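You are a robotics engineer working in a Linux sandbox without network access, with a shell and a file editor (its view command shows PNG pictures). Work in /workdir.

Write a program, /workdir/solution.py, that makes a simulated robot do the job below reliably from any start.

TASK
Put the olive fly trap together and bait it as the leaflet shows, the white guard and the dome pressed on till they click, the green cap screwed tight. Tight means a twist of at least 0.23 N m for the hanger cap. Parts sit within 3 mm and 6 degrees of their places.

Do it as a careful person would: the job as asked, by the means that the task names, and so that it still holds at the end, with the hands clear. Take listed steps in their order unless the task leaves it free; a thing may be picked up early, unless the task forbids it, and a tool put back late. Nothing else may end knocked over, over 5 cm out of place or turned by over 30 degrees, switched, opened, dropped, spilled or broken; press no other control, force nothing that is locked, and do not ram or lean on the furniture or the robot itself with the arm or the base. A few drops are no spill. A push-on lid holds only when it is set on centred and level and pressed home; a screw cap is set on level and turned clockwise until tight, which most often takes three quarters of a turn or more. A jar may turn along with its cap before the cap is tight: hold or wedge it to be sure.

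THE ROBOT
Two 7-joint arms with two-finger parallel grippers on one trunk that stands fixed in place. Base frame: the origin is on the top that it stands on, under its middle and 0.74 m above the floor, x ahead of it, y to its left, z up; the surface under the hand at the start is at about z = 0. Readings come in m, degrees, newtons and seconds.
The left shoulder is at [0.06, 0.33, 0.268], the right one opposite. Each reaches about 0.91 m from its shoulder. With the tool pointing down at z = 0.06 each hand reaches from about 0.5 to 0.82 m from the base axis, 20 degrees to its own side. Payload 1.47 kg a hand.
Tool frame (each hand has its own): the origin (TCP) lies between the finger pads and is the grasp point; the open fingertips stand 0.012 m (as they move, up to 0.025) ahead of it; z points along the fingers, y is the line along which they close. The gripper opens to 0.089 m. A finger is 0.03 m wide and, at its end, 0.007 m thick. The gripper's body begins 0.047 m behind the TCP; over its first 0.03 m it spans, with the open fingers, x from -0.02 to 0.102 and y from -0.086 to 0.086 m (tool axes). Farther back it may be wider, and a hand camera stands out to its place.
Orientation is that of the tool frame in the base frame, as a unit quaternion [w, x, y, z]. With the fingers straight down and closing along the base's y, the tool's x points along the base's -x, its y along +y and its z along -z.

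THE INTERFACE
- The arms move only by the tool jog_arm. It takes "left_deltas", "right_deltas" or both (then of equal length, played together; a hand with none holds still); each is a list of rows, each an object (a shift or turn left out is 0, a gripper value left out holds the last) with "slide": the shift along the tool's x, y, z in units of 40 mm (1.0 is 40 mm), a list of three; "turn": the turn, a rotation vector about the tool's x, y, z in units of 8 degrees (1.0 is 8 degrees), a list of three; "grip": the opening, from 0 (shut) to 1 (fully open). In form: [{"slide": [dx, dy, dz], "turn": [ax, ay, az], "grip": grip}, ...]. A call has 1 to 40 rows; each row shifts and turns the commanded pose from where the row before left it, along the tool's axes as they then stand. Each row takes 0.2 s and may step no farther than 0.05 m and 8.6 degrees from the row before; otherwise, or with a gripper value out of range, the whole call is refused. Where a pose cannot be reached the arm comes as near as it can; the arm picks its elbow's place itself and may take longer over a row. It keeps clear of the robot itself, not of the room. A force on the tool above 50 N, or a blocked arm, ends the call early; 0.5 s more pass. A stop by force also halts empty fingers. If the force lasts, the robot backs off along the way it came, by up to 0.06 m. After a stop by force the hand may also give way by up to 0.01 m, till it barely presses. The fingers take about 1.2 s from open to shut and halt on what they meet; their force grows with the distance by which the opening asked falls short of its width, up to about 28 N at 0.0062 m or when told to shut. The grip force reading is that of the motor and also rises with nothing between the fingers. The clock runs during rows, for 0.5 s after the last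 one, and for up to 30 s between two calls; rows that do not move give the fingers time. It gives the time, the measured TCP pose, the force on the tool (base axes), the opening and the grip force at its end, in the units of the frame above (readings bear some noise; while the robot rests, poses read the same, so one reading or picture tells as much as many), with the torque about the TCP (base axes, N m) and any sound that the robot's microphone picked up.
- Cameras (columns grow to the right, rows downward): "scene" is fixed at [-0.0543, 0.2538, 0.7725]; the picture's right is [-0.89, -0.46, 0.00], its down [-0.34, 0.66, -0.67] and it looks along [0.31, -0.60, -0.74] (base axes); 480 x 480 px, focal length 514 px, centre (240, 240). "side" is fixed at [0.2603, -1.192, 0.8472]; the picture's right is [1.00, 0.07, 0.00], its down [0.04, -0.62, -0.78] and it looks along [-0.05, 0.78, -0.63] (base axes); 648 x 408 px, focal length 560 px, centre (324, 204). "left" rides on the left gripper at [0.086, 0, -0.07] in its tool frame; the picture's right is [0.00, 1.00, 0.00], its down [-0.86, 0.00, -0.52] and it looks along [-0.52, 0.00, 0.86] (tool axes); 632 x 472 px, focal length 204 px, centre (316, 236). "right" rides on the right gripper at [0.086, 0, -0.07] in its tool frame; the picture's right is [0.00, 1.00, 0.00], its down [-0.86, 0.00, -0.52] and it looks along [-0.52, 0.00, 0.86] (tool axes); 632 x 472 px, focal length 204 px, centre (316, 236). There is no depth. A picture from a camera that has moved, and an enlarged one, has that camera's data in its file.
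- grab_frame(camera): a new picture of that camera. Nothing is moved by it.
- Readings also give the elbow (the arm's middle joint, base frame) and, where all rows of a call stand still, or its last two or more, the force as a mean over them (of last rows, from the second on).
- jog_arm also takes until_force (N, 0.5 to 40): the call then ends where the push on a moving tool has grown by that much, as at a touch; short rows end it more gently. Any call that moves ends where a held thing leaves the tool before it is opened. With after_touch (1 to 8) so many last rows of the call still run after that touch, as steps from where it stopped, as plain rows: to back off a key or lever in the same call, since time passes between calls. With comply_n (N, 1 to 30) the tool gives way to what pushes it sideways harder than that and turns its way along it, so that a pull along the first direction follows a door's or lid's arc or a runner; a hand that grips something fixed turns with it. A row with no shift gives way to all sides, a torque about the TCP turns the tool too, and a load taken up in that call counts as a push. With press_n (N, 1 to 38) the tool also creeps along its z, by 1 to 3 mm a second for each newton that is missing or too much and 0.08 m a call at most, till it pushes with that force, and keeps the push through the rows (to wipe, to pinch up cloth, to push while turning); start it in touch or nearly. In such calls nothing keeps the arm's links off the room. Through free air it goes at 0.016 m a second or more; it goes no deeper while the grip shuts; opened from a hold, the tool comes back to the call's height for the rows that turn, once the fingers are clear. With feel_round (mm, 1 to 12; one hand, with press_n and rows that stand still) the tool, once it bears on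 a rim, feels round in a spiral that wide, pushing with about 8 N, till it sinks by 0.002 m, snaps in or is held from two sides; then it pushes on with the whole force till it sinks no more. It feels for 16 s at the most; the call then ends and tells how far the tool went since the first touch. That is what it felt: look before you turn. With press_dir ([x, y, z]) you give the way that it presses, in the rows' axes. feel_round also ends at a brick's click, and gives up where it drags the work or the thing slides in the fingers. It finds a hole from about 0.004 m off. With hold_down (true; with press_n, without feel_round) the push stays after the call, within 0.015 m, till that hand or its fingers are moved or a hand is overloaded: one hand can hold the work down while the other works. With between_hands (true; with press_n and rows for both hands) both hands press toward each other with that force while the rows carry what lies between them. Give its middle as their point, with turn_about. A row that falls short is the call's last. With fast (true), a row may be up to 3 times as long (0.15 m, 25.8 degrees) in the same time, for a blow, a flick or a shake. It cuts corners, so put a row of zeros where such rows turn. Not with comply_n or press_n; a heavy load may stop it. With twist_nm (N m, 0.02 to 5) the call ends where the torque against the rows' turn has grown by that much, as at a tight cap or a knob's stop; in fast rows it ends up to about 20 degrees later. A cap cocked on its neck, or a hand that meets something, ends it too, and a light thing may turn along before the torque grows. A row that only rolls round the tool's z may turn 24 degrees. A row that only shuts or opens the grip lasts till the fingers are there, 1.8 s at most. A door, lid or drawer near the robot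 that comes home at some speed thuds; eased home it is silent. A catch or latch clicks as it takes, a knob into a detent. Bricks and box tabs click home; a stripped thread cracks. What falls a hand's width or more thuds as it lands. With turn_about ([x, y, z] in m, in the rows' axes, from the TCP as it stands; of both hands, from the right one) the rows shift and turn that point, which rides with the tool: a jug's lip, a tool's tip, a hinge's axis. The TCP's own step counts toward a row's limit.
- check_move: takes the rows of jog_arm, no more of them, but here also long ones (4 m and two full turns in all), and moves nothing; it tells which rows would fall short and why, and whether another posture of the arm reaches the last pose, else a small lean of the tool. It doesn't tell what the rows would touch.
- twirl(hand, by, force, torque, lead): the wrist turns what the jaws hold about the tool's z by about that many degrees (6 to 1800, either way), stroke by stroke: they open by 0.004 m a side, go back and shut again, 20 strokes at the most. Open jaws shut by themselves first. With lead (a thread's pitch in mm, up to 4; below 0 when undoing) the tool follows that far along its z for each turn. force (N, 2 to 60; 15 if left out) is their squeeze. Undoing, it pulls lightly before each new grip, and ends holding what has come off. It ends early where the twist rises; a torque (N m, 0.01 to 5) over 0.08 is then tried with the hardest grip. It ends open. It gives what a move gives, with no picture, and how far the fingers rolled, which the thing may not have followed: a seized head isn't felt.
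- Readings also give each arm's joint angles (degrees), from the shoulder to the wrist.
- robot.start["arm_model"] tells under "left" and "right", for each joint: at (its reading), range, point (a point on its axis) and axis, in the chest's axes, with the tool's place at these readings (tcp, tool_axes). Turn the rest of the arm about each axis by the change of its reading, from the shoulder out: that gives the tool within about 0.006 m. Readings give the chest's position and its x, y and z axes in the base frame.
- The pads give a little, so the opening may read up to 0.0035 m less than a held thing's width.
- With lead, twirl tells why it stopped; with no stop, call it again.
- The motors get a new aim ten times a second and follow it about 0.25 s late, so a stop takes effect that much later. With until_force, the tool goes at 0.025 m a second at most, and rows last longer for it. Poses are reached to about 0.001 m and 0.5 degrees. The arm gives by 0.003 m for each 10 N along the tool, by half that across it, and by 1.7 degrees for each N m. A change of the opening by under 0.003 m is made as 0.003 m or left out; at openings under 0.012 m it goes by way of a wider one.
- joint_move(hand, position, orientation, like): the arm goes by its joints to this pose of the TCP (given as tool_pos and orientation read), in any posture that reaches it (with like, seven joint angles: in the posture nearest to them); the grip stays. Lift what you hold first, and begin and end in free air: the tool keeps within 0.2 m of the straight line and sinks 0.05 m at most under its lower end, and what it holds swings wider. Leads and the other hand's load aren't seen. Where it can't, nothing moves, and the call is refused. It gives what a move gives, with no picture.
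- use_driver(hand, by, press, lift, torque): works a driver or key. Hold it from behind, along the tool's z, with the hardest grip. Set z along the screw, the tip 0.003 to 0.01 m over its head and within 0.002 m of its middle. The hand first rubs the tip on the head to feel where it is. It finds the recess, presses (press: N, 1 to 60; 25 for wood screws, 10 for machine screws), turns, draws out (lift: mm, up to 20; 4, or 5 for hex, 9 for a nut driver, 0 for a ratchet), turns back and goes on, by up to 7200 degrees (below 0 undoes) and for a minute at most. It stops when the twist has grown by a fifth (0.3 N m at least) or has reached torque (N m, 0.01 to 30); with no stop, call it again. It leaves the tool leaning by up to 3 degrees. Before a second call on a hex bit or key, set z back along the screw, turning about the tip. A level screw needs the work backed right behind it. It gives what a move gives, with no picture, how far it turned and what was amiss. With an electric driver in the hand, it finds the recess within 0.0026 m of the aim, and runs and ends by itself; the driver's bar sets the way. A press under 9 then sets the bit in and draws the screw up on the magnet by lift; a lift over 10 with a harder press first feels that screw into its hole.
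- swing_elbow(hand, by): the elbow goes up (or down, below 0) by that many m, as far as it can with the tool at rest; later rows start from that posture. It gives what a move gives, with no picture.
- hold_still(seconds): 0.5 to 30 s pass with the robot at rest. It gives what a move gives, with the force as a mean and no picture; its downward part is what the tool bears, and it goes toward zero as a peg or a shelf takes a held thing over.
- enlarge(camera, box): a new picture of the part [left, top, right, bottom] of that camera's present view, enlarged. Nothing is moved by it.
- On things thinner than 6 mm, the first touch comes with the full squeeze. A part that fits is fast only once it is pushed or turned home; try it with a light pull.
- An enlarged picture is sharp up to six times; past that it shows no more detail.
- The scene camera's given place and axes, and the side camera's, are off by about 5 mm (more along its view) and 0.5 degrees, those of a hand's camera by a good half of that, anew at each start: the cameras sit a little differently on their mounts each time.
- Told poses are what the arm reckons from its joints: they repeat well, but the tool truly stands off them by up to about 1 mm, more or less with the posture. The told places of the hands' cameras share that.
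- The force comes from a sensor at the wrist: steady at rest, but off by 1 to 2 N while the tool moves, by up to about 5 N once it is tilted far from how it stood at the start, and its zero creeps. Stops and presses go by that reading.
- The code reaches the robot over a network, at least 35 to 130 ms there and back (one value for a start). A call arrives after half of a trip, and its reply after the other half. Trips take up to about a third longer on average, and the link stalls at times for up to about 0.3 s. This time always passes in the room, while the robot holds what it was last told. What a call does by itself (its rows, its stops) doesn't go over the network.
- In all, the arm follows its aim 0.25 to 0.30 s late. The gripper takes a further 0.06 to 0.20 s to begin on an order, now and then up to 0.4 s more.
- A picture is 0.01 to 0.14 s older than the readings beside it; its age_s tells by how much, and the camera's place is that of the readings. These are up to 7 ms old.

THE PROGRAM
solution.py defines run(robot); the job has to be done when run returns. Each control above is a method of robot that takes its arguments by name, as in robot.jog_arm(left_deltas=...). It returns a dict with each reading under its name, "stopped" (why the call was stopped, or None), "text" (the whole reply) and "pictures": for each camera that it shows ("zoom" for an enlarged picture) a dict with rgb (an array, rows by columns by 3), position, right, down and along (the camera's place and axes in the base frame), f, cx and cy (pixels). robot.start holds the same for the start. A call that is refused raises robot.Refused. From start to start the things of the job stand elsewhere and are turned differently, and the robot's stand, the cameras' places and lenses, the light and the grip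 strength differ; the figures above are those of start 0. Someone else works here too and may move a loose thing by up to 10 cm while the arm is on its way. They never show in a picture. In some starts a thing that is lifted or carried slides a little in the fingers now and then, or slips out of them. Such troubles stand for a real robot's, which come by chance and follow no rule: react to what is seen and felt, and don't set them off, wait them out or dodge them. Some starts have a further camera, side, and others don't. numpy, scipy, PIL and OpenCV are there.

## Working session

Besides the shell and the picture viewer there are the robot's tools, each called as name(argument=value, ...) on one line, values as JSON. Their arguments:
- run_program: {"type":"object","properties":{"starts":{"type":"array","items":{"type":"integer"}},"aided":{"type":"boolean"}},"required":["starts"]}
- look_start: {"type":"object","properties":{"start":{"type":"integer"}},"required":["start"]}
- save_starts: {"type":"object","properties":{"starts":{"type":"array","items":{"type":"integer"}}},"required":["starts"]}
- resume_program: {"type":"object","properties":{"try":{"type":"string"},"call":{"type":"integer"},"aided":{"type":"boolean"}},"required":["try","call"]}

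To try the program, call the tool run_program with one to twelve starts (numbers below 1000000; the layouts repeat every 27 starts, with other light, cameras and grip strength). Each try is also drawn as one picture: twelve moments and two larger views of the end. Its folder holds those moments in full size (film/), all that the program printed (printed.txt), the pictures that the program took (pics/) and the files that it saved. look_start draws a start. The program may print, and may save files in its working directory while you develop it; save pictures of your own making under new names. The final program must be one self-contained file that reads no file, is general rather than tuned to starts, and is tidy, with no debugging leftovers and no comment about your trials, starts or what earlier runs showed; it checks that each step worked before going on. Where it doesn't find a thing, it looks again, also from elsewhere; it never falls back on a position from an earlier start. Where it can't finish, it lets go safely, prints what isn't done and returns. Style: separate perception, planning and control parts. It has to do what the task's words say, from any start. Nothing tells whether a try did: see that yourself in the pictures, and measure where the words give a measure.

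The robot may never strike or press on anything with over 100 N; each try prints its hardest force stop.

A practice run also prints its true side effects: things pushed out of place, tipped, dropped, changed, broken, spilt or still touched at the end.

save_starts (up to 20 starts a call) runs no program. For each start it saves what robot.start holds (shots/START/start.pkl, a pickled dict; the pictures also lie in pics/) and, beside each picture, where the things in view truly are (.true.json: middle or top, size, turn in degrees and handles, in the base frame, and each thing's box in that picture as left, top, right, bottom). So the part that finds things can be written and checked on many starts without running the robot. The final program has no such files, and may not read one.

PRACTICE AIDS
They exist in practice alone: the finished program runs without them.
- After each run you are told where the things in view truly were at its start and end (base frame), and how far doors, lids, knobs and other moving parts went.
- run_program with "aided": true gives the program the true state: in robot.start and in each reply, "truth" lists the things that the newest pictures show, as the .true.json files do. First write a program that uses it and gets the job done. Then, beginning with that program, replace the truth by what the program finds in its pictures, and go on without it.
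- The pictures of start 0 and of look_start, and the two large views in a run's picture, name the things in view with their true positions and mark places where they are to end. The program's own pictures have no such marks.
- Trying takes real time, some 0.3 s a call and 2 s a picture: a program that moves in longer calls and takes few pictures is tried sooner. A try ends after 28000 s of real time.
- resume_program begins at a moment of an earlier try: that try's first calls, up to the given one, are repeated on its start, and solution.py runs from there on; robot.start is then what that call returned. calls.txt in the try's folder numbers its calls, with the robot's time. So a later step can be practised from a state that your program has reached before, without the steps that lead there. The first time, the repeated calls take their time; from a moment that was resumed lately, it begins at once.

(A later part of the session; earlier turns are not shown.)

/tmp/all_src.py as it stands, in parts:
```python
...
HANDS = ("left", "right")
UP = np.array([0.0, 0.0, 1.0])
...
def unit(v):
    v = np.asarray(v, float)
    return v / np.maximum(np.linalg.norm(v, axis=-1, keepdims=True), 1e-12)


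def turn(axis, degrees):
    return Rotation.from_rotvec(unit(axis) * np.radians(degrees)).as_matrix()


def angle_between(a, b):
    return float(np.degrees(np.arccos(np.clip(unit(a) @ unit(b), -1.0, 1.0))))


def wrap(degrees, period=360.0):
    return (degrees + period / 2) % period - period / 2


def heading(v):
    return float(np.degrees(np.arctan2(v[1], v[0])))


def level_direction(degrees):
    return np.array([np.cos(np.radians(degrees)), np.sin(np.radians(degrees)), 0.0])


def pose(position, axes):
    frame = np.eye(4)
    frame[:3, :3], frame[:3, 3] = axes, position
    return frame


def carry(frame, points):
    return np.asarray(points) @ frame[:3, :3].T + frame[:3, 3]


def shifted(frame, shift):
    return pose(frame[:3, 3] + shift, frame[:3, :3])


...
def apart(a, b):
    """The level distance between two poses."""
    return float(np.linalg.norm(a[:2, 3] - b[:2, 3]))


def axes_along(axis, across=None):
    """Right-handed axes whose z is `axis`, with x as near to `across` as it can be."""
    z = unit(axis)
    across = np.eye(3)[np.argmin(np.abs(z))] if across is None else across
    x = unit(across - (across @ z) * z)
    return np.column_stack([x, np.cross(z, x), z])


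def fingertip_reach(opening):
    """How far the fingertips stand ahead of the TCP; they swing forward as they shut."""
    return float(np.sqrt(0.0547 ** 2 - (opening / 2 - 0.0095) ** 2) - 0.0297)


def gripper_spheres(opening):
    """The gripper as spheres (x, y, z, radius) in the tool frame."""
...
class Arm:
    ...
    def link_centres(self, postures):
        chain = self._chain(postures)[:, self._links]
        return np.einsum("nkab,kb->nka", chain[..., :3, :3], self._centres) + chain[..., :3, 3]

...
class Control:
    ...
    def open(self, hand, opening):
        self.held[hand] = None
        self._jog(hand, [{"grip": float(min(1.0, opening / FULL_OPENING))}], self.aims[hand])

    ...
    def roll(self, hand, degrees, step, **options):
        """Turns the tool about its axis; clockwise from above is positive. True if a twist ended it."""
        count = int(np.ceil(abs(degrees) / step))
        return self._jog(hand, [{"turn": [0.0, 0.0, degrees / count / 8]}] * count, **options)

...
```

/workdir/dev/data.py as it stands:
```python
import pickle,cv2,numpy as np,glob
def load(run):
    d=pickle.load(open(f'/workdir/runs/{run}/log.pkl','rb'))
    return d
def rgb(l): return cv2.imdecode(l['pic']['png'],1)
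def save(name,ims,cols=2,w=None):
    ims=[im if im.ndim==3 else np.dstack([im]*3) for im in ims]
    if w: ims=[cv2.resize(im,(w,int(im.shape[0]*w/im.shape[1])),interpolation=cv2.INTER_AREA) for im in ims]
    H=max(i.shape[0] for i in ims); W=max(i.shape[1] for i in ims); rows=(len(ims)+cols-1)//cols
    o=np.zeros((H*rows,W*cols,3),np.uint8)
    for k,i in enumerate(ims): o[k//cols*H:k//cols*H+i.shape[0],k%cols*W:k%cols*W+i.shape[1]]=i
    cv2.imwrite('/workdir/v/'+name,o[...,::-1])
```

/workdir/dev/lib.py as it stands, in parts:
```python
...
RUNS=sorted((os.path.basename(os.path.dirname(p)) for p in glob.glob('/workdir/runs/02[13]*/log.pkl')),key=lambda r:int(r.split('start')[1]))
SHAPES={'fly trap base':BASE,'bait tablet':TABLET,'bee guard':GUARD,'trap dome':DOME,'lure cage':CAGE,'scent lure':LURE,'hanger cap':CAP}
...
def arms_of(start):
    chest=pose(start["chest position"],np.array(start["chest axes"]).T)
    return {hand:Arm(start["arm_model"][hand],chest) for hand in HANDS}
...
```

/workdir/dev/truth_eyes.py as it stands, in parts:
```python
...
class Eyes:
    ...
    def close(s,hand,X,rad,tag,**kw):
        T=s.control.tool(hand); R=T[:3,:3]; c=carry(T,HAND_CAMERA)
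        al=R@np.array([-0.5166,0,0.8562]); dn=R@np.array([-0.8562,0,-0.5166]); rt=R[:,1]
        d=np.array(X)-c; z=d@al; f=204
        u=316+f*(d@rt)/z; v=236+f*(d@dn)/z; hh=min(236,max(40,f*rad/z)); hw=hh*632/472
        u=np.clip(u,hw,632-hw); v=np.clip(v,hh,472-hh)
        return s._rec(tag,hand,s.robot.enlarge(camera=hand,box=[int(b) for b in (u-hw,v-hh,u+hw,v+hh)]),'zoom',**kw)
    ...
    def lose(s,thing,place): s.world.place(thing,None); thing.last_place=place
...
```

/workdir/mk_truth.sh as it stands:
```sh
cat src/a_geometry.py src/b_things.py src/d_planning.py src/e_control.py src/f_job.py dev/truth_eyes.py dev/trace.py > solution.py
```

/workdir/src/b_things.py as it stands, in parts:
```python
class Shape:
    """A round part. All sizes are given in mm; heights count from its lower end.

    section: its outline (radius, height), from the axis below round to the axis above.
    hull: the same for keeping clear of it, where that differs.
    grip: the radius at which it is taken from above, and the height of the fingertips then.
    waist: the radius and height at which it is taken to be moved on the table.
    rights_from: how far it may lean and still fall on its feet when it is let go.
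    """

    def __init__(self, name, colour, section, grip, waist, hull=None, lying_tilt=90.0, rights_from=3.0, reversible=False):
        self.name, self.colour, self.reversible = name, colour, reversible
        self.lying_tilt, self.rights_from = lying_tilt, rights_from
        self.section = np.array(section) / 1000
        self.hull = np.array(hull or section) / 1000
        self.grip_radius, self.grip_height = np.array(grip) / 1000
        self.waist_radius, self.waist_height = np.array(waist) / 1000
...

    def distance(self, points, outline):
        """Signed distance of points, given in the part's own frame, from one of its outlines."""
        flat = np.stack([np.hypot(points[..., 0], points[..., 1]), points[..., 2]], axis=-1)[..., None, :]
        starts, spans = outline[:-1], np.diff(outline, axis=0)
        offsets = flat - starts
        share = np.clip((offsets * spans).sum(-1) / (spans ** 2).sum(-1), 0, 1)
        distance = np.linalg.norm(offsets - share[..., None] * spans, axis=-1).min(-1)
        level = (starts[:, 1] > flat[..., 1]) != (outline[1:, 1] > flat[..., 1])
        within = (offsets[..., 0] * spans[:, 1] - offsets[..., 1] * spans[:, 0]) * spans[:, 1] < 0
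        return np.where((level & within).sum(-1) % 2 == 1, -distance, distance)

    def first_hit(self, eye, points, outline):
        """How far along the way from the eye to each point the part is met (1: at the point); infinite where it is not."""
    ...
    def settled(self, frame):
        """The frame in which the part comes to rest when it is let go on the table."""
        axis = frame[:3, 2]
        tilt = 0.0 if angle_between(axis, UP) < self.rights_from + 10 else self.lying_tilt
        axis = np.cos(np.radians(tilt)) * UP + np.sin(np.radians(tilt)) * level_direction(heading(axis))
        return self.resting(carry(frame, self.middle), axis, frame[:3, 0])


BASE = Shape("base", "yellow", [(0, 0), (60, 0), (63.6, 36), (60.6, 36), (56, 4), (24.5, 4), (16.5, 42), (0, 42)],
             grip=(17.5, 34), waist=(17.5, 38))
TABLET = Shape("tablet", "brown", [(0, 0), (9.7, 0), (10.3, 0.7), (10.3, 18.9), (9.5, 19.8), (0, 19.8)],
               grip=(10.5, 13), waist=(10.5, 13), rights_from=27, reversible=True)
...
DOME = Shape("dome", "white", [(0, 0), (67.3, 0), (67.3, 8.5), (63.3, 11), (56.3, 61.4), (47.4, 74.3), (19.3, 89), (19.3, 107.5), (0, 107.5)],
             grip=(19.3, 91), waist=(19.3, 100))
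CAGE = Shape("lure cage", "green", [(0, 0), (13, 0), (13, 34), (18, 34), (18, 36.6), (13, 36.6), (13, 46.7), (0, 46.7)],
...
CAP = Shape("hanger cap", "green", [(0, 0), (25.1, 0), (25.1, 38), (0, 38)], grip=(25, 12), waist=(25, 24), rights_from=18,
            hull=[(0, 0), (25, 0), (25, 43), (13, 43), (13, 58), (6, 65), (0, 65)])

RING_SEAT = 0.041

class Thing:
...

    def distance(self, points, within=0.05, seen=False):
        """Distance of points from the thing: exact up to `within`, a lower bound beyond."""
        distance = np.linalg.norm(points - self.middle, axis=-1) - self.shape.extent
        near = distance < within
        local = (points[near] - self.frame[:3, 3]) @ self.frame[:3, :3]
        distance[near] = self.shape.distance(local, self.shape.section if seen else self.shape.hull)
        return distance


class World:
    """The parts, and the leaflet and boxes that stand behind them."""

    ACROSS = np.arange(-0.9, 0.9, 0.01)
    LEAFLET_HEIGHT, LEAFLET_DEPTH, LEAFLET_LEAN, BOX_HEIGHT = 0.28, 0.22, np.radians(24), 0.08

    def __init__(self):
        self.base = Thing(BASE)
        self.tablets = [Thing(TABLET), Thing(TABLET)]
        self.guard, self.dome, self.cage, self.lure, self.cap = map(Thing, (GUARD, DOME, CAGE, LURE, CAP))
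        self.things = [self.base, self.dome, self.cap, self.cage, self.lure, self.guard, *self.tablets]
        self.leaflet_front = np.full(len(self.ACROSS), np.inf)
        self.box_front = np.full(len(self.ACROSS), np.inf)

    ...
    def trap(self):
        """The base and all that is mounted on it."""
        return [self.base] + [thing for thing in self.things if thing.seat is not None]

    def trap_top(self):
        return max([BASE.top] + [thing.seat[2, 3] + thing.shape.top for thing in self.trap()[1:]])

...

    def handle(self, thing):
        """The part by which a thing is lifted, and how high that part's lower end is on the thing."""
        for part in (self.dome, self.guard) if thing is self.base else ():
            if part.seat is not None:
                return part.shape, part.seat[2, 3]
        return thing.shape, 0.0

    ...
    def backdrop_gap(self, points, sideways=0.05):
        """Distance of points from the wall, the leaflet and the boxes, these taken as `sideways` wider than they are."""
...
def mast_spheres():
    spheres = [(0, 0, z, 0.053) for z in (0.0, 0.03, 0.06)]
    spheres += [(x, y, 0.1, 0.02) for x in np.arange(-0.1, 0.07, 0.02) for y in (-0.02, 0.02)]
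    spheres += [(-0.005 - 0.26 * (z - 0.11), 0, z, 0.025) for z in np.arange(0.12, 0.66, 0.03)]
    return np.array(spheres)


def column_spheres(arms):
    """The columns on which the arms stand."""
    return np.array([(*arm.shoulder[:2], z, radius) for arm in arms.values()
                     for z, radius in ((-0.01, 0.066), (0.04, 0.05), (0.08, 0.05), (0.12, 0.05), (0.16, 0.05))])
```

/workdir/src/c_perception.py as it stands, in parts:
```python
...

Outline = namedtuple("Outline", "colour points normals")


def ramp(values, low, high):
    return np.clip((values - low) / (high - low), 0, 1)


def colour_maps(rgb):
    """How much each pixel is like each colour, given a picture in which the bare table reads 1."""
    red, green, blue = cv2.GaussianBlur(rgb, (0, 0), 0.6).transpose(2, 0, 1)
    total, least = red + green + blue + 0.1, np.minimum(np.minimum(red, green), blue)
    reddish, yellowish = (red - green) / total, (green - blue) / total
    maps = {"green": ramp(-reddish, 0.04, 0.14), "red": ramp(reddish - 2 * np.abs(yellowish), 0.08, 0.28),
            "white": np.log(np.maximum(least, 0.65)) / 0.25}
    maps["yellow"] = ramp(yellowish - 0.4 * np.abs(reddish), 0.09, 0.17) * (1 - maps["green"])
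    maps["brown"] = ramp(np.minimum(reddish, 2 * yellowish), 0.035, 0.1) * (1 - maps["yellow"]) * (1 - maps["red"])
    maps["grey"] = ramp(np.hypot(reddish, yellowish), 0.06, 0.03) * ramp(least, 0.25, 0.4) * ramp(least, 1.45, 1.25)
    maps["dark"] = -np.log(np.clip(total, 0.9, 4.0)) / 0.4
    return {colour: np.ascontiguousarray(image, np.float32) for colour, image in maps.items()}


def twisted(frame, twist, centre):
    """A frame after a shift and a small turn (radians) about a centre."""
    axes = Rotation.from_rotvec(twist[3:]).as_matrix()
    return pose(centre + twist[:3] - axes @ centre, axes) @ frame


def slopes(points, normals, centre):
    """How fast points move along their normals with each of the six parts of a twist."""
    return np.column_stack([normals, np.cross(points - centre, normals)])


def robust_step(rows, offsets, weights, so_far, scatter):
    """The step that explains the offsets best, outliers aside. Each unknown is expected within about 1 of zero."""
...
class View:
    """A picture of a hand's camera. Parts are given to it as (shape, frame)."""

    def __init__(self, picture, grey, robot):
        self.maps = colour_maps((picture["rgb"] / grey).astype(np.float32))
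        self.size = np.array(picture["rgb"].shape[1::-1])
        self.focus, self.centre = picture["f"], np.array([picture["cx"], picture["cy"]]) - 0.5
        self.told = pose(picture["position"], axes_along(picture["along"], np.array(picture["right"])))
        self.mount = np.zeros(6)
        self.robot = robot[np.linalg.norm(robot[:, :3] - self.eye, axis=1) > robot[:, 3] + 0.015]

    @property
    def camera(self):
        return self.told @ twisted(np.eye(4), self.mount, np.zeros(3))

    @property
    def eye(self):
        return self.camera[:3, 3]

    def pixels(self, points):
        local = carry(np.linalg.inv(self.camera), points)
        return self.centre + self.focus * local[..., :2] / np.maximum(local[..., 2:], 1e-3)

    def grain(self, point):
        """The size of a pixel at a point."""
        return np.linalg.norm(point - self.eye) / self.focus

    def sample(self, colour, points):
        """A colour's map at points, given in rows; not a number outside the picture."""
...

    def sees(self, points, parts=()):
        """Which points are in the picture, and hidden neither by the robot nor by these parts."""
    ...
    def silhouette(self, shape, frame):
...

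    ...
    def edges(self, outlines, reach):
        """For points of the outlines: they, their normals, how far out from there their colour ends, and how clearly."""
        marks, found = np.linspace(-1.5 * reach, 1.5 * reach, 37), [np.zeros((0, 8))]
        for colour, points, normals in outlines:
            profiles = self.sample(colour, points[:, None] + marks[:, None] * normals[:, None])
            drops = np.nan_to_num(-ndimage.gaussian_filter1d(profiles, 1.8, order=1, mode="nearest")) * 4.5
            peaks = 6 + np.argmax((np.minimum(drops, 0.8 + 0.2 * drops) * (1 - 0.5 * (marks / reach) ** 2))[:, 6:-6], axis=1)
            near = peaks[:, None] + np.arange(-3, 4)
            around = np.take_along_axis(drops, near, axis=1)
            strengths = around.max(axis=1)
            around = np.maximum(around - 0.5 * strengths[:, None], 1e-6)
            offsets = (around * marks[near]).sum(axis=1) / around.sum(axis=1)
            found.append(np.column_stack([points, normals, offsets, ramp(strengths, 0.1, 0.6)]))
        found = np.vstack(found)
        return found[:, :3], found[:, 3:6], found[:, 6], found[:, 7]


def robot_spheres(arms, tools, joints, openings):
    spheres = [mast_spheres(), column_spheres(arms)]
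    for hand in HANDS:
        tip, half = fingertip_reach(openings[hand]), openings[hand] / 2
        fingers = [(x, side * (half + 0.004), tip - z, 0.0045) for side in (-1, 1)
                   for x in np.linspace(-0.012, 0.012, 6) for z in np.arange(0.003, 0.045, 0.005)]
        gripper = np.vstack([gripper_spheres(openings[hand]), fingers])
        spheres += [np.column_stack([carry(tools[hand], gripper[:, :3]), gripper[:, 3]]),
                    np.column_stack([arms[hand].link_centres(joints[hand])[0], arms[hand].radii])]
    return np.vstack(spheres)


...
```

```bash
cd /workdir; python - <<'E'
s=open('src/c_perception.py').read()
s=s[:s.index('def robot_spheres(')]
s=s.replace('''Outline = namedtuple("Outline", "colour points normals")
''','''Shot = namedtuple("Shot", "hand picture tool robot")  # robot: its body as spheres when the picture was taken
Outline = namedtuple("Outline", "colour points normals")
Sighting = namedtuple("Sighting", "match frame")

# The edges of a wide open finger that its hand's camera sees against the background, in the tool frame.
FINGER_EDGES = np.array([[(15.0, 51.9, 1), (15.0, 51.9, 10)], [(14.5, 50.3, 11.05), (14.5, 46.3, 11.05)],
                         [(11.5, 44.65, 10.95), (-11.5, 44.65, 10.95)], [(-14.5, 44.65, 8), (-14.5, 44.65, -24)]]) / 1000
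MOUNT_PLAY = np.array([0.0016, 0.0016, 0.004, 0.003, 0.003, 0.003])
GOOD_MATCH, FAIR_MATCH = 0.55, 0.4
''')
s=s.replace('''    maps["grey"] = ramp(np.hypot(reddish, yellowish), 0.06, 0.03) * ramp(least, 0.25, 0.4) * ramp(least, 1.45, 1.25)
''','''    maps["wood"] = maps["brown"] + maps["yellow"]
''')
s=s.replace('''    maps["dark"] = -np.log(np.clip(total, 0.9, 4.0)) / 0.4
''','''    maps["dark"], maps["light"] = -np.log(np.clip(total, 0.9, 4.0)) / 0.4, np.log(total)
''')
s=s.replace('''    def __init__(self, picture, grey, robot):
        self.maps = colour_maps((picture["rgb"] / grey).astype(np.float32))
        self.size = np.array(picture["rgb"].shape[1::-1])
        self.focus, self.centre = picture["f"], np.array([picture["cx"], picture["cy"]]) - 0.5
        self.told = pose(picture["position"], axes_along(picture["along"], np.array(picture["right"])))
        self.mount = np.zeros(6)
        self.robot = robot[np.linalg.norm(robot[:, :3] - self.eye, axis=1) > robot[:, 3] + 0.015]

    @property
    def camera(self):
        return self.told @ twisted(np.eye(4), self.mount, np.zeros(3))

    @property
    def eye(self):
        return self.camera[:3, 3]
''','''    def __init__(self, shot, table_colour, mount):
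        picture, self.tool = shot.picture, shot.tool
        self.rgb = (picture["rgb"] / table_colour).astype(np.float32)
        self.maps = colour_maps(self.rgb)
        self.size = np.array(self.rgb.shape[1::-1])
        self.focus, self.centre = picture["f"], np.array([picture["cx"], picture["cy"]]) - 0.5
        self.told = camera_frame(picture)
        self.set_mount(mount)
        self.robot = shot.robot[np.linalg.norm(shot.robot[:, :3] - self.eye, axis=1) > shot.robot[:, 3] + 0.015]

    def set_mount(self, mount):
        """Takes the camera to stand off its told place by a twist in its own frame."""
        self.camera = self.told @ twisted(np.eye(4), mount, np.zeros(3))
        self.eye = self.camera[:3, 3]
''')
s=s.replace('''def twisted(frame''','''def camera_frame(picture):
    return pose(picture["position"], axes_along(picture["along"], np.array(picture["right"])))


def grid(xs, ys, z=0.0):
    return np.stack(np.broadcast_arrays(np.asarray(xs)[:, None], ys, z), axis=-1)


def square(reach, pitch):
    """Level shifts that fill a square."""
    marks = pitch * np.arange(-np.ceil(reach / pitch), np.ceil(reach / pitch) + 1)
    return grid(marks, marks).reshape(-1, 3)


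def twisted(frame''')
s+='''    def score(self, figure, frame, others):
        """How well a figure fits the picture in this frame. It counts for less when much of it is hidden."""
        outlines, share = self.outlines(placed(figure, frame), others)
        return float(self.match(outlines, max(0.0013, 1.5 * self.grain(frame[:3, 3])))[0] * ramp(share, 0.1, 0.5))

    def fit(self, figure, frame, others, freedom, centre, reach):
        """Moves a figure onto the edges in the picture. `freedom` lists the twists about `centre` that it may take."""
        so_far = np.zeros(len(freedom))
        for share in (1, 0.6, 0.35, 0.35):
            span = max(share * reach, 3 * self.grain(centre), 0.0015)
            outlines, _ = self.outlines(placed(figure, twisted(frame, so_far @ freedom, centre)), others)
            points, normals, offsets, weights = self.edges(outlines, span)
            so_far += robust_step(slopes(points, normals, centre) @ freedom.T, offsets, weights, so_far, span / 5)
        frame = twisted(frame, so_far @ freedom, centre)
        return Sighting(self.score(figure, frame, others), frame)

    def finger_outline(self):
        points, normals = [], []
        for side in (-1, 1):
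            for first, last in carry(self.tool, FINGER_EDGES * [1, side, 1]):
                points.append(np.linspace(first, last, max(8, int(np.linalg.norm(last - first) / 0.001))))
                across = unit(np.cross(last - first, points[-1] - self.eye))
                normals.append(across * np.sign(across @ (first / 2 + last / 2 - carry(self.tool, [0, side * 0.047, -0.005])))[:, None])
        return Outline("dark", np.vstack(points), np.vstack(normals))


def placed(figure, frame):
    return [(shape, frame @ seat) for shape, seat in figure]


def table_colour(shots):
    """The colour that the table has for a camera: that of most of what lies right before the robot."""
    spots, colours = grid(np.arange(0.12, 0.4, 0.005), np.arange(-0.3, 0.3, 0.005)).reshape(-1, 3), []
    for shot in shots:
        view = View(shot, 1.0, np.zeros(6))
        columns, rows = view.pixels(spots[view.sees(spots)]).round().astype(int).T
        colours.append(view.rgb[rows, columns])
    return np.median(np.vstack(colours), axis=0)


def camera_mount(views):
    """How a camera stands off its told place, from where it sees the open fingers of its own hand."""
    so_far = np.zeros(6)
    for span in (0.009, 0.007, 0.005, 0.003, 0.002, 0.002):
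        found = []
        for view in views:
            points, normals, offsets, weights = view.edges([view.finger_outline()], span)
            rows = -(slopes(points, normals, view.eye).reshape(-1, 2, 3) @ view.camera[:3, :3]).reshape(-1, 6)
            found.append(np.column_stack([rows * MOUNT_PLAY, offsets, weights]))
        found = np.vstack(found)
        so_far += robust_step(found[:, :6], found[:, 6], found[:, 7], so_far, span / 10)
        for view in views:
            view.set_mount(so_far * MOUNT_PLAY)
    return so_far * MOUNT_PLAY


class Fronts:
    """Where, going away from the robot over the table, a colour begins."""

    AHEAD = np.arange(0.3, 0.66, 0.005)

    def __init__(self, views, colour):
        spots = grid(self.AHEAD, World.ACROSS)
        total = weight = np.zeros(spots.shape[:2])
        for view in views:
            step = np.clip(view.sample(colour, spots + [0.012, 0, 0]) - view.sample(colour, spots - [0.012, 0, 0]), -1, 1)
            seen = view.sees(spots.reshape(-1, 3)).reshape(step.shape) & np.isfinite(step)
            nearness = seen / np.linalg.norm(spots - view.eye, axis=-1) ** 4
            total, weight = total + nearness * (np.nan_to_num(step) - 0.3), weight + nearness
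        self.steps = total / (weight + 1.0)

    def find(self, width, y_range):
        """The clearest straight front of this width with its middle in a range: its x over World.ACROSS, infinite beside it."""
        across, best = World.ACROSS, (-np.inf,)
        for slant in np.arange(-0.24, 0.25, 0.02):
            for middle in across[(across >= y_range[0]) & (across <= y_range[1])]:
                on = np.flatnonzero(np.abs(across - middle) <= width / 2 + 0.001)
                rows = np.arange(len(self.AHEAD))[:, None] + np.round(slant * (across[on] - middle) / 0.005).astype(int)
                sums = ndimage.gaussian_filter1d(self.steps[np.clip(rows, 0, len(self.AHEAD) - 1), on].sum(axis=1), 1.5)
                best = max(best, (sums.max(), self.AHEAD[sums.argmax()], middle, slant))
        _, x, middle, slant = best
        return np.where(np.abs(across - middle) <= width / 2 + 0.001, x + slant * (across - middle), np.inf)


class Eyes:
    """Keeps the world up to date from the pictures of the hands' cameras."""

    SPOTS = grid(np.arange(-0.06, 0.62, 0.005), np.arange(-0.6, 0.6, 0.005))

    def __init__(self, robot, control, arms, world):
        self.robot, self.control, self.arms, self.world = robot, control, arms, world
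        self.lenses = {hand: robot.start["pictures"][hand] for hand in HANDS}
        self.cameras = {hand: np.linalg.inv(control.tool(hand)) @ camera_frame(self.lenses[hand]) for hand in HANDS}
        self.table_colours, self.mounts = {}, {}

    # ---- pictures ----

    def _robot_spheres(self):
        spheres = [mast_spheres(), column_spheres(self.arms)]
        for hand, arm in self.arms.items():
            opening = self.control.opening(hand)
            pads = [(x, side * (opening / 2 + 0.004), fingertip_reach(opening) - z, 0.0045)
                    for side in (-1, 1) for x in np.linspace(-0.012, 0.012, 6) for z in np.arange(0.003, 0.045, 0.005)]
            gripper = np.vstack([gripper_spheres(opening), pads])
            spheres += [np.column_stack([carry(self.control.tool(hand), gripper[:, :3]), gripper[:, 3]]),
                        np.column_stack([arm.link_centres(self.control.joints(hand))[0], arm.radii])]
        return np.vstack(spheres)

    def shoot(self, hand, point=None, radius=None):
        """Takes a picture: a wide one, or one that is enlarged to show this much round a point."""
        tool = self.control.tool(hand)
        if point is None:
            picture = self.robot.grab_frame(camera=hand)["pictures"][hand]
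        else:
            lens = self.lenses[hand]
            size, local = np.array(lens["rgb"].shape[1::-1]), carry(np.linalg.inv(tool @ self.cameras[hand]), point)
            depth = max(local[2], 0.03)
            half = size / size[1] * np.clip(lens["f"] * radius * np.linalg.norm(local) / depth ** 2, size[1] / 12, size[1] / 2)
            middle = np.clip([lens["cx"], lens["cy"]] + lens["f"] * local[:2] / depth, half, size - half)
            picture = self.robot.enlarge(camera=hand, box=np.r_[middle - half, middle + half].round().astype(int).tolist())["pictures"]["zoom"]
        return Shot(hand, picture, tool, self._robot_spheres())

    def _view(self, hand, point=None, radius=None):
        return View(self.shoot(hand, point, radius), self.table_colours[hand], self.mounts[hand])

    def _close_view(self, hand, thing):
        if thing is self.world.base:
            return self._view(hand, thing.frame[:3, 3] + self.world.trap_top() / 2 * UP, 0.095)
        return self._view(hand, thing.middle, thing.shape.extent + 0.025)

    # ---- finding a thing in a picture ----

    def _others(self, view, thing, load=None):
        """The parts that may hide a thing."""
        skip = self.world.trap() if thing is self.world.base else [thing]
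        return [(other.shape, other.frame) for other in self.world.known(skip)] + ([(load.thing.shape, view.tool @ load.hold)] if load else [])

    def _settle(self, view, thing, frame, load, reach):
        """Fits a thing to the picture by shifting it level, and by turning it if it lies."""
        lies = frame[2, 2] < 0.7
        freedom = np.diag([reach, reach, 0, 0, 0, 20 * reach])[[0, 1, 5] if lies else [0, 1]]
        return view.fit(self.world.figure(thing), frame, self._others(view, thing, load), freedom, carry(frame, thing.shape.middle), reach)

    def _follow(self, view, thing, load=None):
        """The best sighting of a thing about where it is thought to be."""
        outlines, _ = view.outlines(placed(self.world.figure(thing), thing.frame), self._others(view, thing, load))
        shifts = square(0.012, 0.002)
        matches = view.match(outlines, max(0.002, 1.5 * view.grain(thing.middle)), shifts) - 10 * np.linalg.norm(shifts, axis=1)
        return self._settle(view, thing, shifted(thing.frame, shifts[matches.argmax()]), load, 0.003)

    def _tiles(self, view, thing, shape, lift, side):
        """The middles of the tiles of the table on which a thing's colour shows and on which it could stand."""
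        spots = self.SPOTS + [0, self.world.midline, lift + min(shape.height / 2, shape.radius)]
        spots = spots[view.sample(shape.colour, spots) > 0.45]
        spots = spots[(self.world.backdrop_gap(spots, 0.0) > 0) & (view.eye[2] - spots[:, 2] > 0.2 * np.linalg.norm(spots - view.eye, axis=1))]
        spots = spots[np.unique(np.round(spots / 0.01), axis=0, return_index=True)[1]]
        spots = spots[view.sees(spots, self._others(view, thing))]
        return np.unique(np.round(spots / side), axis=0) * [side, side, 0]

    def _search(self, view, thing, load=None):
        """The best sighting of a thing anywhere in a picture, standing or lying."""
        world, figure = self.world, self.world.figure(thing)
        shape, seat = max(figure, key=lambda part: part[0].radius)
        pitch = np.clip(0.2 * shape.radius, 0.003, 0.006)
        shifts = square(7 * pitch, pitch)

        def best_on(tile, axis):
            frame = world.resting(thing, tile, axis)
            matches = view.match([view.silhouette(shape, frame @ seat)], max(pitch, 1.5 * view.grain(tile)), shifts)
            return matches.max(), tile + shifts[matches.argmax()], axis

        def best(guesses, count):
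            return sorted(guesses, key=lambda guess: -guess[0])[:count]

        tiles = self._tiles(view, thing, shape, seat[2, 3], 14 * pitch)
        guesses = best([best_on(tile, UP) for tile in tiles], 6)
        lying = best([best_on(place, axis) for _, place, _ in guesses for axis in thing.shape.lying_axes], 3)
        sightings = [Sighting(0.0, None)]
        for match, place, axis in guesses[:4] + lying:
            if match > 0.25:
                match, frame = self._settle(view, thing, world.resting(thing, place, axis), load, 2 * pitch)
                if world.has_room_for(thing, frame):
                    sightings.append(Sighting(match - (0.0 if axis is UP else 0.03), frame))
        return max(sightings, key=lambda sighting: sighting.match)

    # ---- which way round things are ----

    @staticmethod
    def _loop_evidence(view, frame):
        """What speaks for the cap lying this way round: its loop shows past the one end, or its dark inside at the other."""
        eye = carry(np.linalg.inv(frame), view.eye)
        tips = square(0.002, 0.002) + [0, 0, CAP.top - 0.004]
        loop = np.isinf(CAP.first_hit(eye, tips, CAP.section * 1.1)) * view.sample("green", carry(frame, tips)[None])
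        inside = ramp(-view.sample("light", carry(frame, square(0.008, 0.004))[None]), 0.0, 0.7) * ramp(-unit(eye)[2], 0.25, 0.5)
        return np.nan_to_num(loop).max() + np.nan_to_num(inside).mean()

    def _seat_yaw(self, view, frame, others):
        """The yaw of the base, from its two ring seats, which show as light circles, and the tablets in them."""
        yaws = np.arange(0.0, 360.0, 1.0)
        seats = frame[:3, 3] + RING_SEAT * np.array([level_direction(yaw) for yaw in yaws])[:, None]
        around = np.array([level_direction(bearing) for bearing in range(0, 360, 12)])
        inner, crest, outer = (seats + radius * around + RING_HEIGHT * UP for radius in (0.0108, 0.0132, 0.0156))
        ridges = view.sample("light", crest) - (view.sample("light", inner) + view.sample("light", outer)) / 2
        seen = view.sees(crest.reshape(-1, 3), [(BASE, frame), *others]).reshape(ridges.shape)
        rings = (np.clip(np.nan_to_num(ridges), -0.2, 0.2) * seen).mean(axis=1)
        rings = ndimage.gaussian_filter1d(rings + np.roll(rings, 180), 1.0, mode="wrap")
        tablets = np.nan_to_num(view.sample("brown", seats + 0.005 * around + (0.004 + TABLET.height) * UP)).mean(axis=1)
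        before = heading(frame[:3, 0])
        rough = rings + 0.005 * np.cos(np.radians(yaws - before)) + (0.05 * tablets if self.world.tablets[0].seat is not None else 0)
        near = rough.argmax() + np.arange(-6, 7)
        peak = np.maximum(rings[near % 360] - 0.7 * rings[near % 360].max(), 1e-9)
        return peak @ near / peak.sum() if rings[near % 360].max() > 0.02 else before

    def _oriented(self, view, thing, frame, load):
        """Settles what a silhouette leaves open: which end of a lying cap is which, and how the base is turned."""
        if thing.shape is CAP and frame[2, 2] < 0.7:
            flipped = twisted(frame, np.array([0, 0, 0, 0, 0, np.pi]), carry(frame, CAP.middle))
            known = 0.0 if thing.frame is None else 0.3 * frame[:3, 2] @ thing.frame[:3, 2]
            return flipped if self._loop_evidence(view, flipped) > self._loop_evidence(view, frame) + known else frame
        if thing is self.world.base and self.world.tablets[1].seat is None:
            return pose(frame[:3, 3], turn(UP, self._seat_yaw(view, frame, self._others(view, thing, load))))
        return frame

    def _note(self, view, thing, frame, load=None):
        """Takes a sighting into the world. True if the thing is clearly elsewhere than it was thought to be."""
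        was = thing.frame
        if frame is not None and thing is self.world.base and was is not None:
            frame = pose(frame[:3, 3], was[:3, :3])
        self.world.place(thing, None if frame is None else self._oriented(view, thing, frame, load))
        if was is None or frame is None:
            return was is not frame
        turned = angle_between(*(f[:3, 0 if thing is self.world.base else 2] for f in (was, thing.frame)))
        turned = min(turned, 180 - turned) if thing.shape.reversible else turned
        return turned > 15 or np.linalg.norm(carry(was, thing.shape.middle) - thing.middle) > 0.012

    # ---- what the job asks ----

    def take_stock(self, shots):
        """Learns the cameras from the first look round, and finds the leaflet, the boxes and the parts."""
        world, views = self.world, []
        for hand in HANDS:
            own = [shot for shot in shots if shot.hand == hand]
            self.table_colours[hand] = table_colour(own)
            views += [View(shot, self.table_colours[hand], np.zeros(6)) for shot in own]
            self.mounts[hand] = camera_mount(views[-len(own):])
        world.leaflet_front = Fronts(views, "white").find(World.LEAFLET_WIDTH, (-0.45, 0.45))
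        wood = Fronts(views, "wood")
        world.box_front = np.minimum(*(wood.find(World.BOX_WIDTH, world.midline + np.array(beside)) for beside in ((-0.56, -0.38), (0.38, 0.56))))
        for thing in world.things:
            found = [(view, self._search(view, thing)) for view in views]
            found = [(match - 40 * view.grain(frame[:3, 3]), view, frame) for view, (match, frame) in found if match > GOOD_MATCH]
            if found:
                _, view, frame = max(found, key=lambda entry: entry[0])
                self._note(view, thing, frame)

    def _is_gone(self, view, thing, load):
        """Whether a picture shows clearly that a thing is not where it was. If it is there, its place is brought up to date."""
        _, share = view.outlines(placed(self.world.figure(thing), thing.frame), self._others(view, thing, load))
        sight = view.eye - thing.middle
        if share < 0.7 or np.linalg.norm(sight) > 0.5 or unit(sight)[2] < 0.45:
            return False
        match, frame = self._follow(view, thing, load)
        if match > 0.75 and np.linalg.norm(sight) < 0.35 and apart(frame, thing.frame) > 0.002:
            self.world.place(thing, frame)
        return match < FAIR_MATCH

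    def glance(self, hand, load=None):
        """Checks all loose things in a wide picture, and looks in it for those that are missing. True if any has moved."""
        view, world = self._view(hand), self.world
        loose = [thing for thing in world.things if thing.seat is None and not (load and thing is load.thing)]
        gone = [thing for thing in loose if thing.frame is not None and self._is_gone(view, thing, load)]
        for thing in gone:
            world.lose(thing, thing.middle)
        for thing in loose:
            if thing.frame is None:
                match, frame = self._search(view, thing, load)
                if match > FAIR_MATCH:
                    self._note(view, thing, frame, load)
                    self.watch(hand, thing, load)
                    gone += [thing] * (thing.frame is not None)
        return bool(gone)

    def watch(self, hand, thing, load=None):
        """Takes a close look at a thing, or at the trap. True if it is not where it was."""
        view = self._close_view(hand, thing)
        match, frame = self._follow(view, thing, load)
        if match < 0.85:
            other = self._search(view, thing, load)
            if other.match > max(match + 0.12, GOOD_MATCH):
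                match, frame = other
        if match < FAIR_MATCH:
            self.world.lose(thing, thing.middle)
            return True
        return self._note(view, thing, frame, load)

    def hold(self, hand, load):
        """How a held thing sits between the fingers: it may have slid, or swung about the line on which they close."""
        tool, figure = self.control.tool(hand), self.world.figure(load.thing)
        frame = tool @ load.hold
        view = self._view(hand, carry(frame, load.thing.shape.middle), load.thing.shape.extent + 0.02)
        pivot = carry(tool, [0, 0, fingertip_reach(load.width) - 0.006])
        ways = np.zeros((3, 6))
        ways[:2, :3], ways[2, 3:] = tool[:3, [0, 2]].T, tool[:3, 1]
        best = view.fit(figure, frame, [], ways * [[0.0006], [0.003], [0.015]], pivot, 0.004)
        if best.match < 0.75:
            shifts = grid(np.arange(-0.012, 0.013, 0.002), np.arange(-0.008, 0.023, 0.002))[..., :2].reshape(-1, 2) @ ways[:2, :3]
            guesses = []
            for swing in np.radians(np.arange(-70, 71, 7)):
                swung = twisted(frame, swing * ways[2], pivot)
                outlines, share = view.outlines(placed(figure, swung), [])
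                matches = view.match(outlines, 0.002, shifts) * ramp(share, 0.1, 0.5) - 5 * np.linalg.norm(shifts, axis=1)
                guesses.append((matches.max() - 0.2 * abs(swing), shifted(swung, shifts[matches.argmax()])))
            other = view.fit(figure, max(guesses, key=lambda guess: guess[0])[1], [], ways * [[0.002], [0.002], [0.06]], pivot, 0.004)
            if other.match > best.match + 0.1:
                best = other
        change = np.abs(carry(best.frame, load.thing.shape.skin) - carry(frame, load.thing.shape.skin)).max()
        return np.linalg.inv(tool) @ best.frame if best.match > FAIR_MATCH and change > 0.001 else load.hold

    def sits(self, hand, thing, seat):
        """Whether a part sits in its seat. If so, it counts as mounted from now on."""
        world = self.world
        thing.seat = seat
        world.place(world.base, world.base.frame)
        view = self._close_view(hand, world.base)
        match, frame = self._follow(view, world.base)
        if match > FAIR_MATCH:
            self._note(view, world.base, frame)
        match, frame = self._follow(view, thing)
        if match > FAIR_MATCH and apart(frame, thing.frame) < 0.003:
            return True
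        thing.seat = None
        if match > GOOD_MATCH:
            thing.frame = frame
        else:
            world.lose(thing, thing.middle)
        return False
'''
s=s.replace('''        return found[:, :3], found[:, 3:6], found[:, 6], found[:, 7]


    def score''','''        return found[:, :3], found[:, 3:6], found[:, 6], found[:, 7]

    def score''')
open('src/c_perception.py','w').write(s)

s=open('src/b_things.py').read()
s=s.replace('''    rights_from: how far it may lean and still fall on its feet when it is let go.
''','''    lying_tilt: how far it leans when it has fallen over; None if it does not fall over.
    rights_from: how far it may lean and still fall on its feet when it is let go.
    reversible: both its ends are alike.
''')
s=s.replace('''    def distance(self, points, outline):''','''    def lying_axis(self, bearing):
        return np.cos(np.radians(self.lying_tilt)) * UP + np.sin(np.radians(self.lying_tilt)) * level_direction(bearing)

    @property
    def lying_axes(self):
        """Directions of its axis that give all the silhouettes which the part can have when it lies."""
        if self.lying_tilt is None:
            return []
        return [self.lying_axis(bearing) for bearing in range(0, 180 if self.lying_tilt == 90 else 360, 15)]

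    def distance(self, points, outline):''')
s=s.replace('''        tilt = 0.0 if angle_between(axis, UP) < self.rights_from + 10 else self.lying_tilt
        axis = np.cos(np.radians(tilt)) * UP + np.sin(np.radians(tilt)) * level_direction(heading(axis))
        return self.resting(carry(frame, self.middle), axis, frame[:3, 0])''','''        stands = self.lying_tilt is None or angle_between(axis, UP) < self.rights_from + 10
        return self.resting(carry(frame, self.middle), UP if stands else self.lying_axis(heading(axis)), frame[:3, 0])''')
s=s.replace("grip=(17.5, 34), waist=(17.5, 38))","grip=(17.5, 34), waist=(17.5, 38), lying_tilt=None)")
s=s.replace("grip=(19.3, 91), waist=(19.3, 100))","grip=(19.3, 91), waist=(19.3, 100), lying_tilt=None)")
s=s.replace("RING_SEAT = 0.041","RING_SEAT, RING_HEIGHT, BOWL_FLOOR = 0.041, 0.009, 0.004")
s=s.replace("hull=[(0, 0), (25, 0), (25, 43), (13, 43), (13, 58), (6, 65), (0, 65)]","hull=[(0, 0), (25, 0), (25, 38), (14, 38), (14, 58), (6, 65), (0, 65)]")
s=s.replace('''    def distance(self, points, within=0.05, seen=False):''','''    def distance(self, points, within=0.05):''').replace("self.shape.distance(local, self.shape.section if seen else self.shape.hull)","self.shape.distance(local, self.shape.hull)")
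s=s.replace('''    ACROSS = np.arange(-0.9, 0.9, 0.01)
    LEAFLET_HEIGHT, LEAFLET_DEPTH, LEAFLET_LEAN, BOX_HEIGHT = 0.28, 0.22, np.radians(24), 0.08
''','''    ACROSS = np.arange(-1.1, 1.1, 0.01)
    LEAFLET_WIDTH, LEAFLET_HEIGHT, LEAFLET_DEPTH, LEAFLET_LEAN = 0.42, 0.28, 0.22, np.radians(24)
    BOX_WIDTH, BOX_HEIGHT = 0.36, 0.08
''')
s=s.replace('''    def handle(self, thing):''','''    def lose(self, thing, last_place):
        self.place(thing, None)
        thing.last_place = last_place

    def figure(self, thing):
        """What moves when a thing is moved, as (shape, frame in the thing's frame)."""
        return [(thing.shape, np.eye(4))] + [(part.shape, part.seat) for part in self.trap()[1:] if thing is self.base]

    def in_bowl(self, thing, place):
        """Whether a thing at this place would be inside the open base."""
        return (thing.shape.radius < 0.03 and self.base.frame is not None and self.dome.seat is None
                and np.hypot(*(place - self.base.frame[:3, 3])[:2]) < BASE.radius)

    def resting(self, thing, place, axis):
        return shifted(thing.shape.resting(place, axis), BOWL_FLOOR * UP * self.in_bowl(thing, place))

    def has_room_for(self, thing, frame):
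        """Whether a thing could be there, for all else that is known to be on the table."""
        middle, girth = carry(frame, thing.shape.middle)[None], min(thing.shape.radius, thing.shape.height / 2)
        others = self.known(self.trap() if thing is self.base else [thing])
        return bool(min([self.backdrop_gap(middle, 0.0)[0]] + [other.distance(middle)[0] for other in others]) > 0.5 * girth)

    def handle(self, thing):''')
open('src/b_things.py','w').write(s)
E
cat >> dev/lib.py <<'E'
class FakeControl:
    def __init__(s): s.l=None
    def tool(s,h): return s.l['tools'][h]
    def opening(s,h): return s.l['openings'][h]
    def joints(s,h): return s.l['joints'][h]
class FakeRobot:
    def __init__(s,c,d):
        s.c=c; s.start={'pictures':{h:picture(next(l for l in d['log'] if l['hand']==h and l['tag']=='survey')) for h in HANDS}}
    def grab_frame(s,camera): return {'pictures':{camera:picture(s.c.l)}}
    def enlarge(s,camera,box): return {'pictures':{'zoom':picture(s.c.l)}}
def setup(run,stock=True):
    d=load(run); arms=arms_of(d['start']); c=FakeControl(); c.l=d['log'][0]; w=World(); e=Eyes(FakeRobot(c,d),c,arms,w)
    shots=[]
    for l in d['log']:
        if l['tag']=='survey': c.l=l; shots.append(e.shoot(l['hand']))
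    f=f'/tmp/stock_{run}.pkl'
    if stock or not os.path.exists(f):
        e.take_stock(shots); pickle.dump((e.table_colours,e.mounts,w.leaflet_front,w.box_front),open(f,'wb'))
    else: e.table_colours,e.mounts,w.leaflet_front,w.box_front=pickle.load(open(f,'rb'))
    return d,c,w,e,shots
def compare(th,truth):
    c=[t for t in truth if SHAPES.get(t['name']) is th.shape]
    if not c: return 'not in truth' if th.frame is not None else None
    if th.frame is None: return 'MISSING'
    mid=carry(th.frame,[0,0,th.shape.top/2]); t=min(c,key=lambda t:np.linalg.norm(t['centre']-mid))
    s='%.1f'%(np.linalg.norm((t['centre']-mid)[:2])*1000)
    if min(abs(th.tilt-t['tilt']),abs(180-th.tilt-t['tilt']))>20: s+=' TILT(%d/%d)'%(th.tilt,t['tilt'])
    elif th.shape is BASE: s+=' y%.1f'%wrap(heading(th.frame[:3,0])-t['yaw'],180)
    elif th.shape is CAP and t['tilt']>45: s+=' h%.0f'%wrap(heading(th.frame[:3,2])-t['yaw'])
    return s
E
cat > q1.py <<'E'
exec(open('dev/lib.py').read())
for run in sys.argv[1:] or RUNS:
    t0=time.time(); d,c,w,e,shots=setup(run); tr=d['start']['truth']+[t for l in d['log'][:6] for t in l['truth']]
    print(run,'%.0fs'%(time.time()-t0),' | '.join(f'{th.shape.name[:6]} {compare(th,tr)}' for th in w.things))
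    out=[]
    for t in d['start']['truth']:
        if 'leaf' in t['name'] or 'box' in t['name']:
            a=level_direction(t['yaw']); n=np.array([a[1],-a[0],0]); n*=np.sign(n[0]); m=np.array(t['centre'])-n*t['size'][1]/2
            F=w.leaflet_front if 'leaf' in t['name'] else w.box_front; on=np.isfinite(F)&(np.abs(w.ACROSS-m[1])<0.3); Y=w.ACROSS[on]
            if not on.any(): out.append(t['name']+' MISSED'); continue
            err=F[on]-(m[0]+(Y-m[1])*a[0]/a[1]); out.append('%s dy %.0f dx %.0f..%.0f'%(t['name'][:9],(Y.mean()-m[1])*1000,err[0]*1000,err[-1]*1000))
    print('      ',' | '.join(out),flush=True)
E
python q1.py
```

```text
023_start0 16s base 0.2 y0.6 | dome 1.4 | hanger 1.1 h2 | lure c 0.5 | scent  0.8 | bee gu 0.6 | tablet 1.3 | tablet 2.0
       fly trap  dy 1 dx 1..8 | right har dy -6 dx 18..2
021_start1 17s base 2.0 y2.1 | dome 2.3 | hanger 1.7 h-1 | lure c 1.8 | scent  0.3 | bee gu 2.8 | tablet 1.8 | tablet 0.1
       fly trap  dy -1 dx -0..2 | left harv dy 6 dx -1..1 | right har dy -6 dx 6..4
021_start2 16s base 3.4 y1.1 | dome 2.1 | hanger 1.7 h10 | lure c 0.9 | scent  0.4 | bee gu 0.4 | tablet 2.3 | tablet 1.4
       fly trap  dy -1 dx 3..3
023_start3 18s base 1.3 y-0.5 | dome 2.4 | hanger 2.2 h5 | lure c 1.7 | scent  1.0 | bee gu 2.1 | tablet 1.3 | tablet 0.3
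       fly trap  dy -4 dx 1..1 | right har dy 4 dx 6..4
023_start4 15s base 1.8 y1.6 | dome 1.9 | hanger 13.7 TILT(0/90) | lure c 0.9 | scent  1.8 | bee gu 1.2 | tablet 1.6 | tablet 1.4
       fly trap  dy 5 dx -0..1 | left harv dy 6 dx 4..6
023_start5 15s base 1.1 y-1.9 | dome 3.3 | hanger 1.5 h12 | lure c 0.6 | scent  1.5 | bee gu 2.5 | tablet 0.9 | tablet 2.5
       fly trap  dy 4 dx 5..1 | left harv dy -4 dx 4..6
021_start6 16s base 3.7 y-56.3 | dome 2.3 | hanger 13.9 TILT(0/90) | lure c 2.6 | scent  2.4 | bee gu 2.2 | tablet 3.1 | tablet 1.4
       fly trap  dy -1 dx -1..3 | left harv dy 6 dx -1..1
023_start7 16s base 1.9 y2.9 | dome 1.0 | hanger 0.7 h-3 | lure c 1.2 | scent  0.5 | bee gu 0.3 | tablet 1.6 | tablet 0.9
       fly trap  dy -2 dx 1..1 | right har dy -6 dx 18..2 | left harv dy 6 dx 4..6
023_start8 15s base 0.6 y-0.1 | dome 1.3 | hanger 25.3 h174 | lure c 0.7 | scent  1.1 | bee gu 8.5 TILT(90/0) | tablet 0.5 | tablet 0.2
       fly trap  dy -6 dx 0..9 | left harv dy 6 dx 4..6 | right har dy -6 dx 21..-2
023_start9 15s base 3.0 y-27.0 | dome 3.9 | hanger 3.5 h2 | lure c 1.8 | scent  2.4 | bee gu 5.3 | tablet 2.9 | tablet 2.7
       fly trap  dy -4 dx 0..3 | right har dy -6 dx 4..-5 | left harv dy -4 dx -1..1
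023_start10 17s base 6.3 y0.2 | dome 1.1 | hanger 1.3 h3 | lure c 1.0 | scent  0.9 | bee gu 1.4 | tablet 0.6 | tablet 1.4
       fly trap  dy -9 dx 3..2 | left harv dy 6 dx 4..6
023_start11 16s base 2.4 y0.6 | dome 1.7 | hanger 1.3 h1 | lure c 0.8 | scent  0.7 | bee gu 4.9 | tablet 1.2 | tablet 1.2
       fly trap  dy 6 dx -4..8 | right har dy -36 dx 5..3
023_start12 17s base 1.2 y-0.3 | dome 0.3 | hanger 1.5 h3 | lure c 0.9 | scent  1.1 | bee gu 6.7 TILT(90/0) | tablet 0.9 | tablet 2.1
       fly trap  dy -11 dx -0..6 | left harv dy 36 dx 3..5
023_start13 16s base 1.6 y-33.0 | dome 0.8 | hanger 7.1 TILT(0/90) | lure c 0.9 | scent  0.4 | bee gu 1.3 | tablet 1.1 | tablet 4.2
       fly trap  dy -3 dx -2..4 | right har dy -6 dx 18..2 | left harv dy 6 dx 4..6
023_start29 16s base 1.2 y-0.0 | dome 0.7 | hanger 3.5 h16 | lure c 0.6 | scent  1.3 | bee gu 1.6 | tablet 0.9 | tablet 1.5
       fly trap  dy -1 dx 3..3 | left harv dy 6 dx 4..6
```

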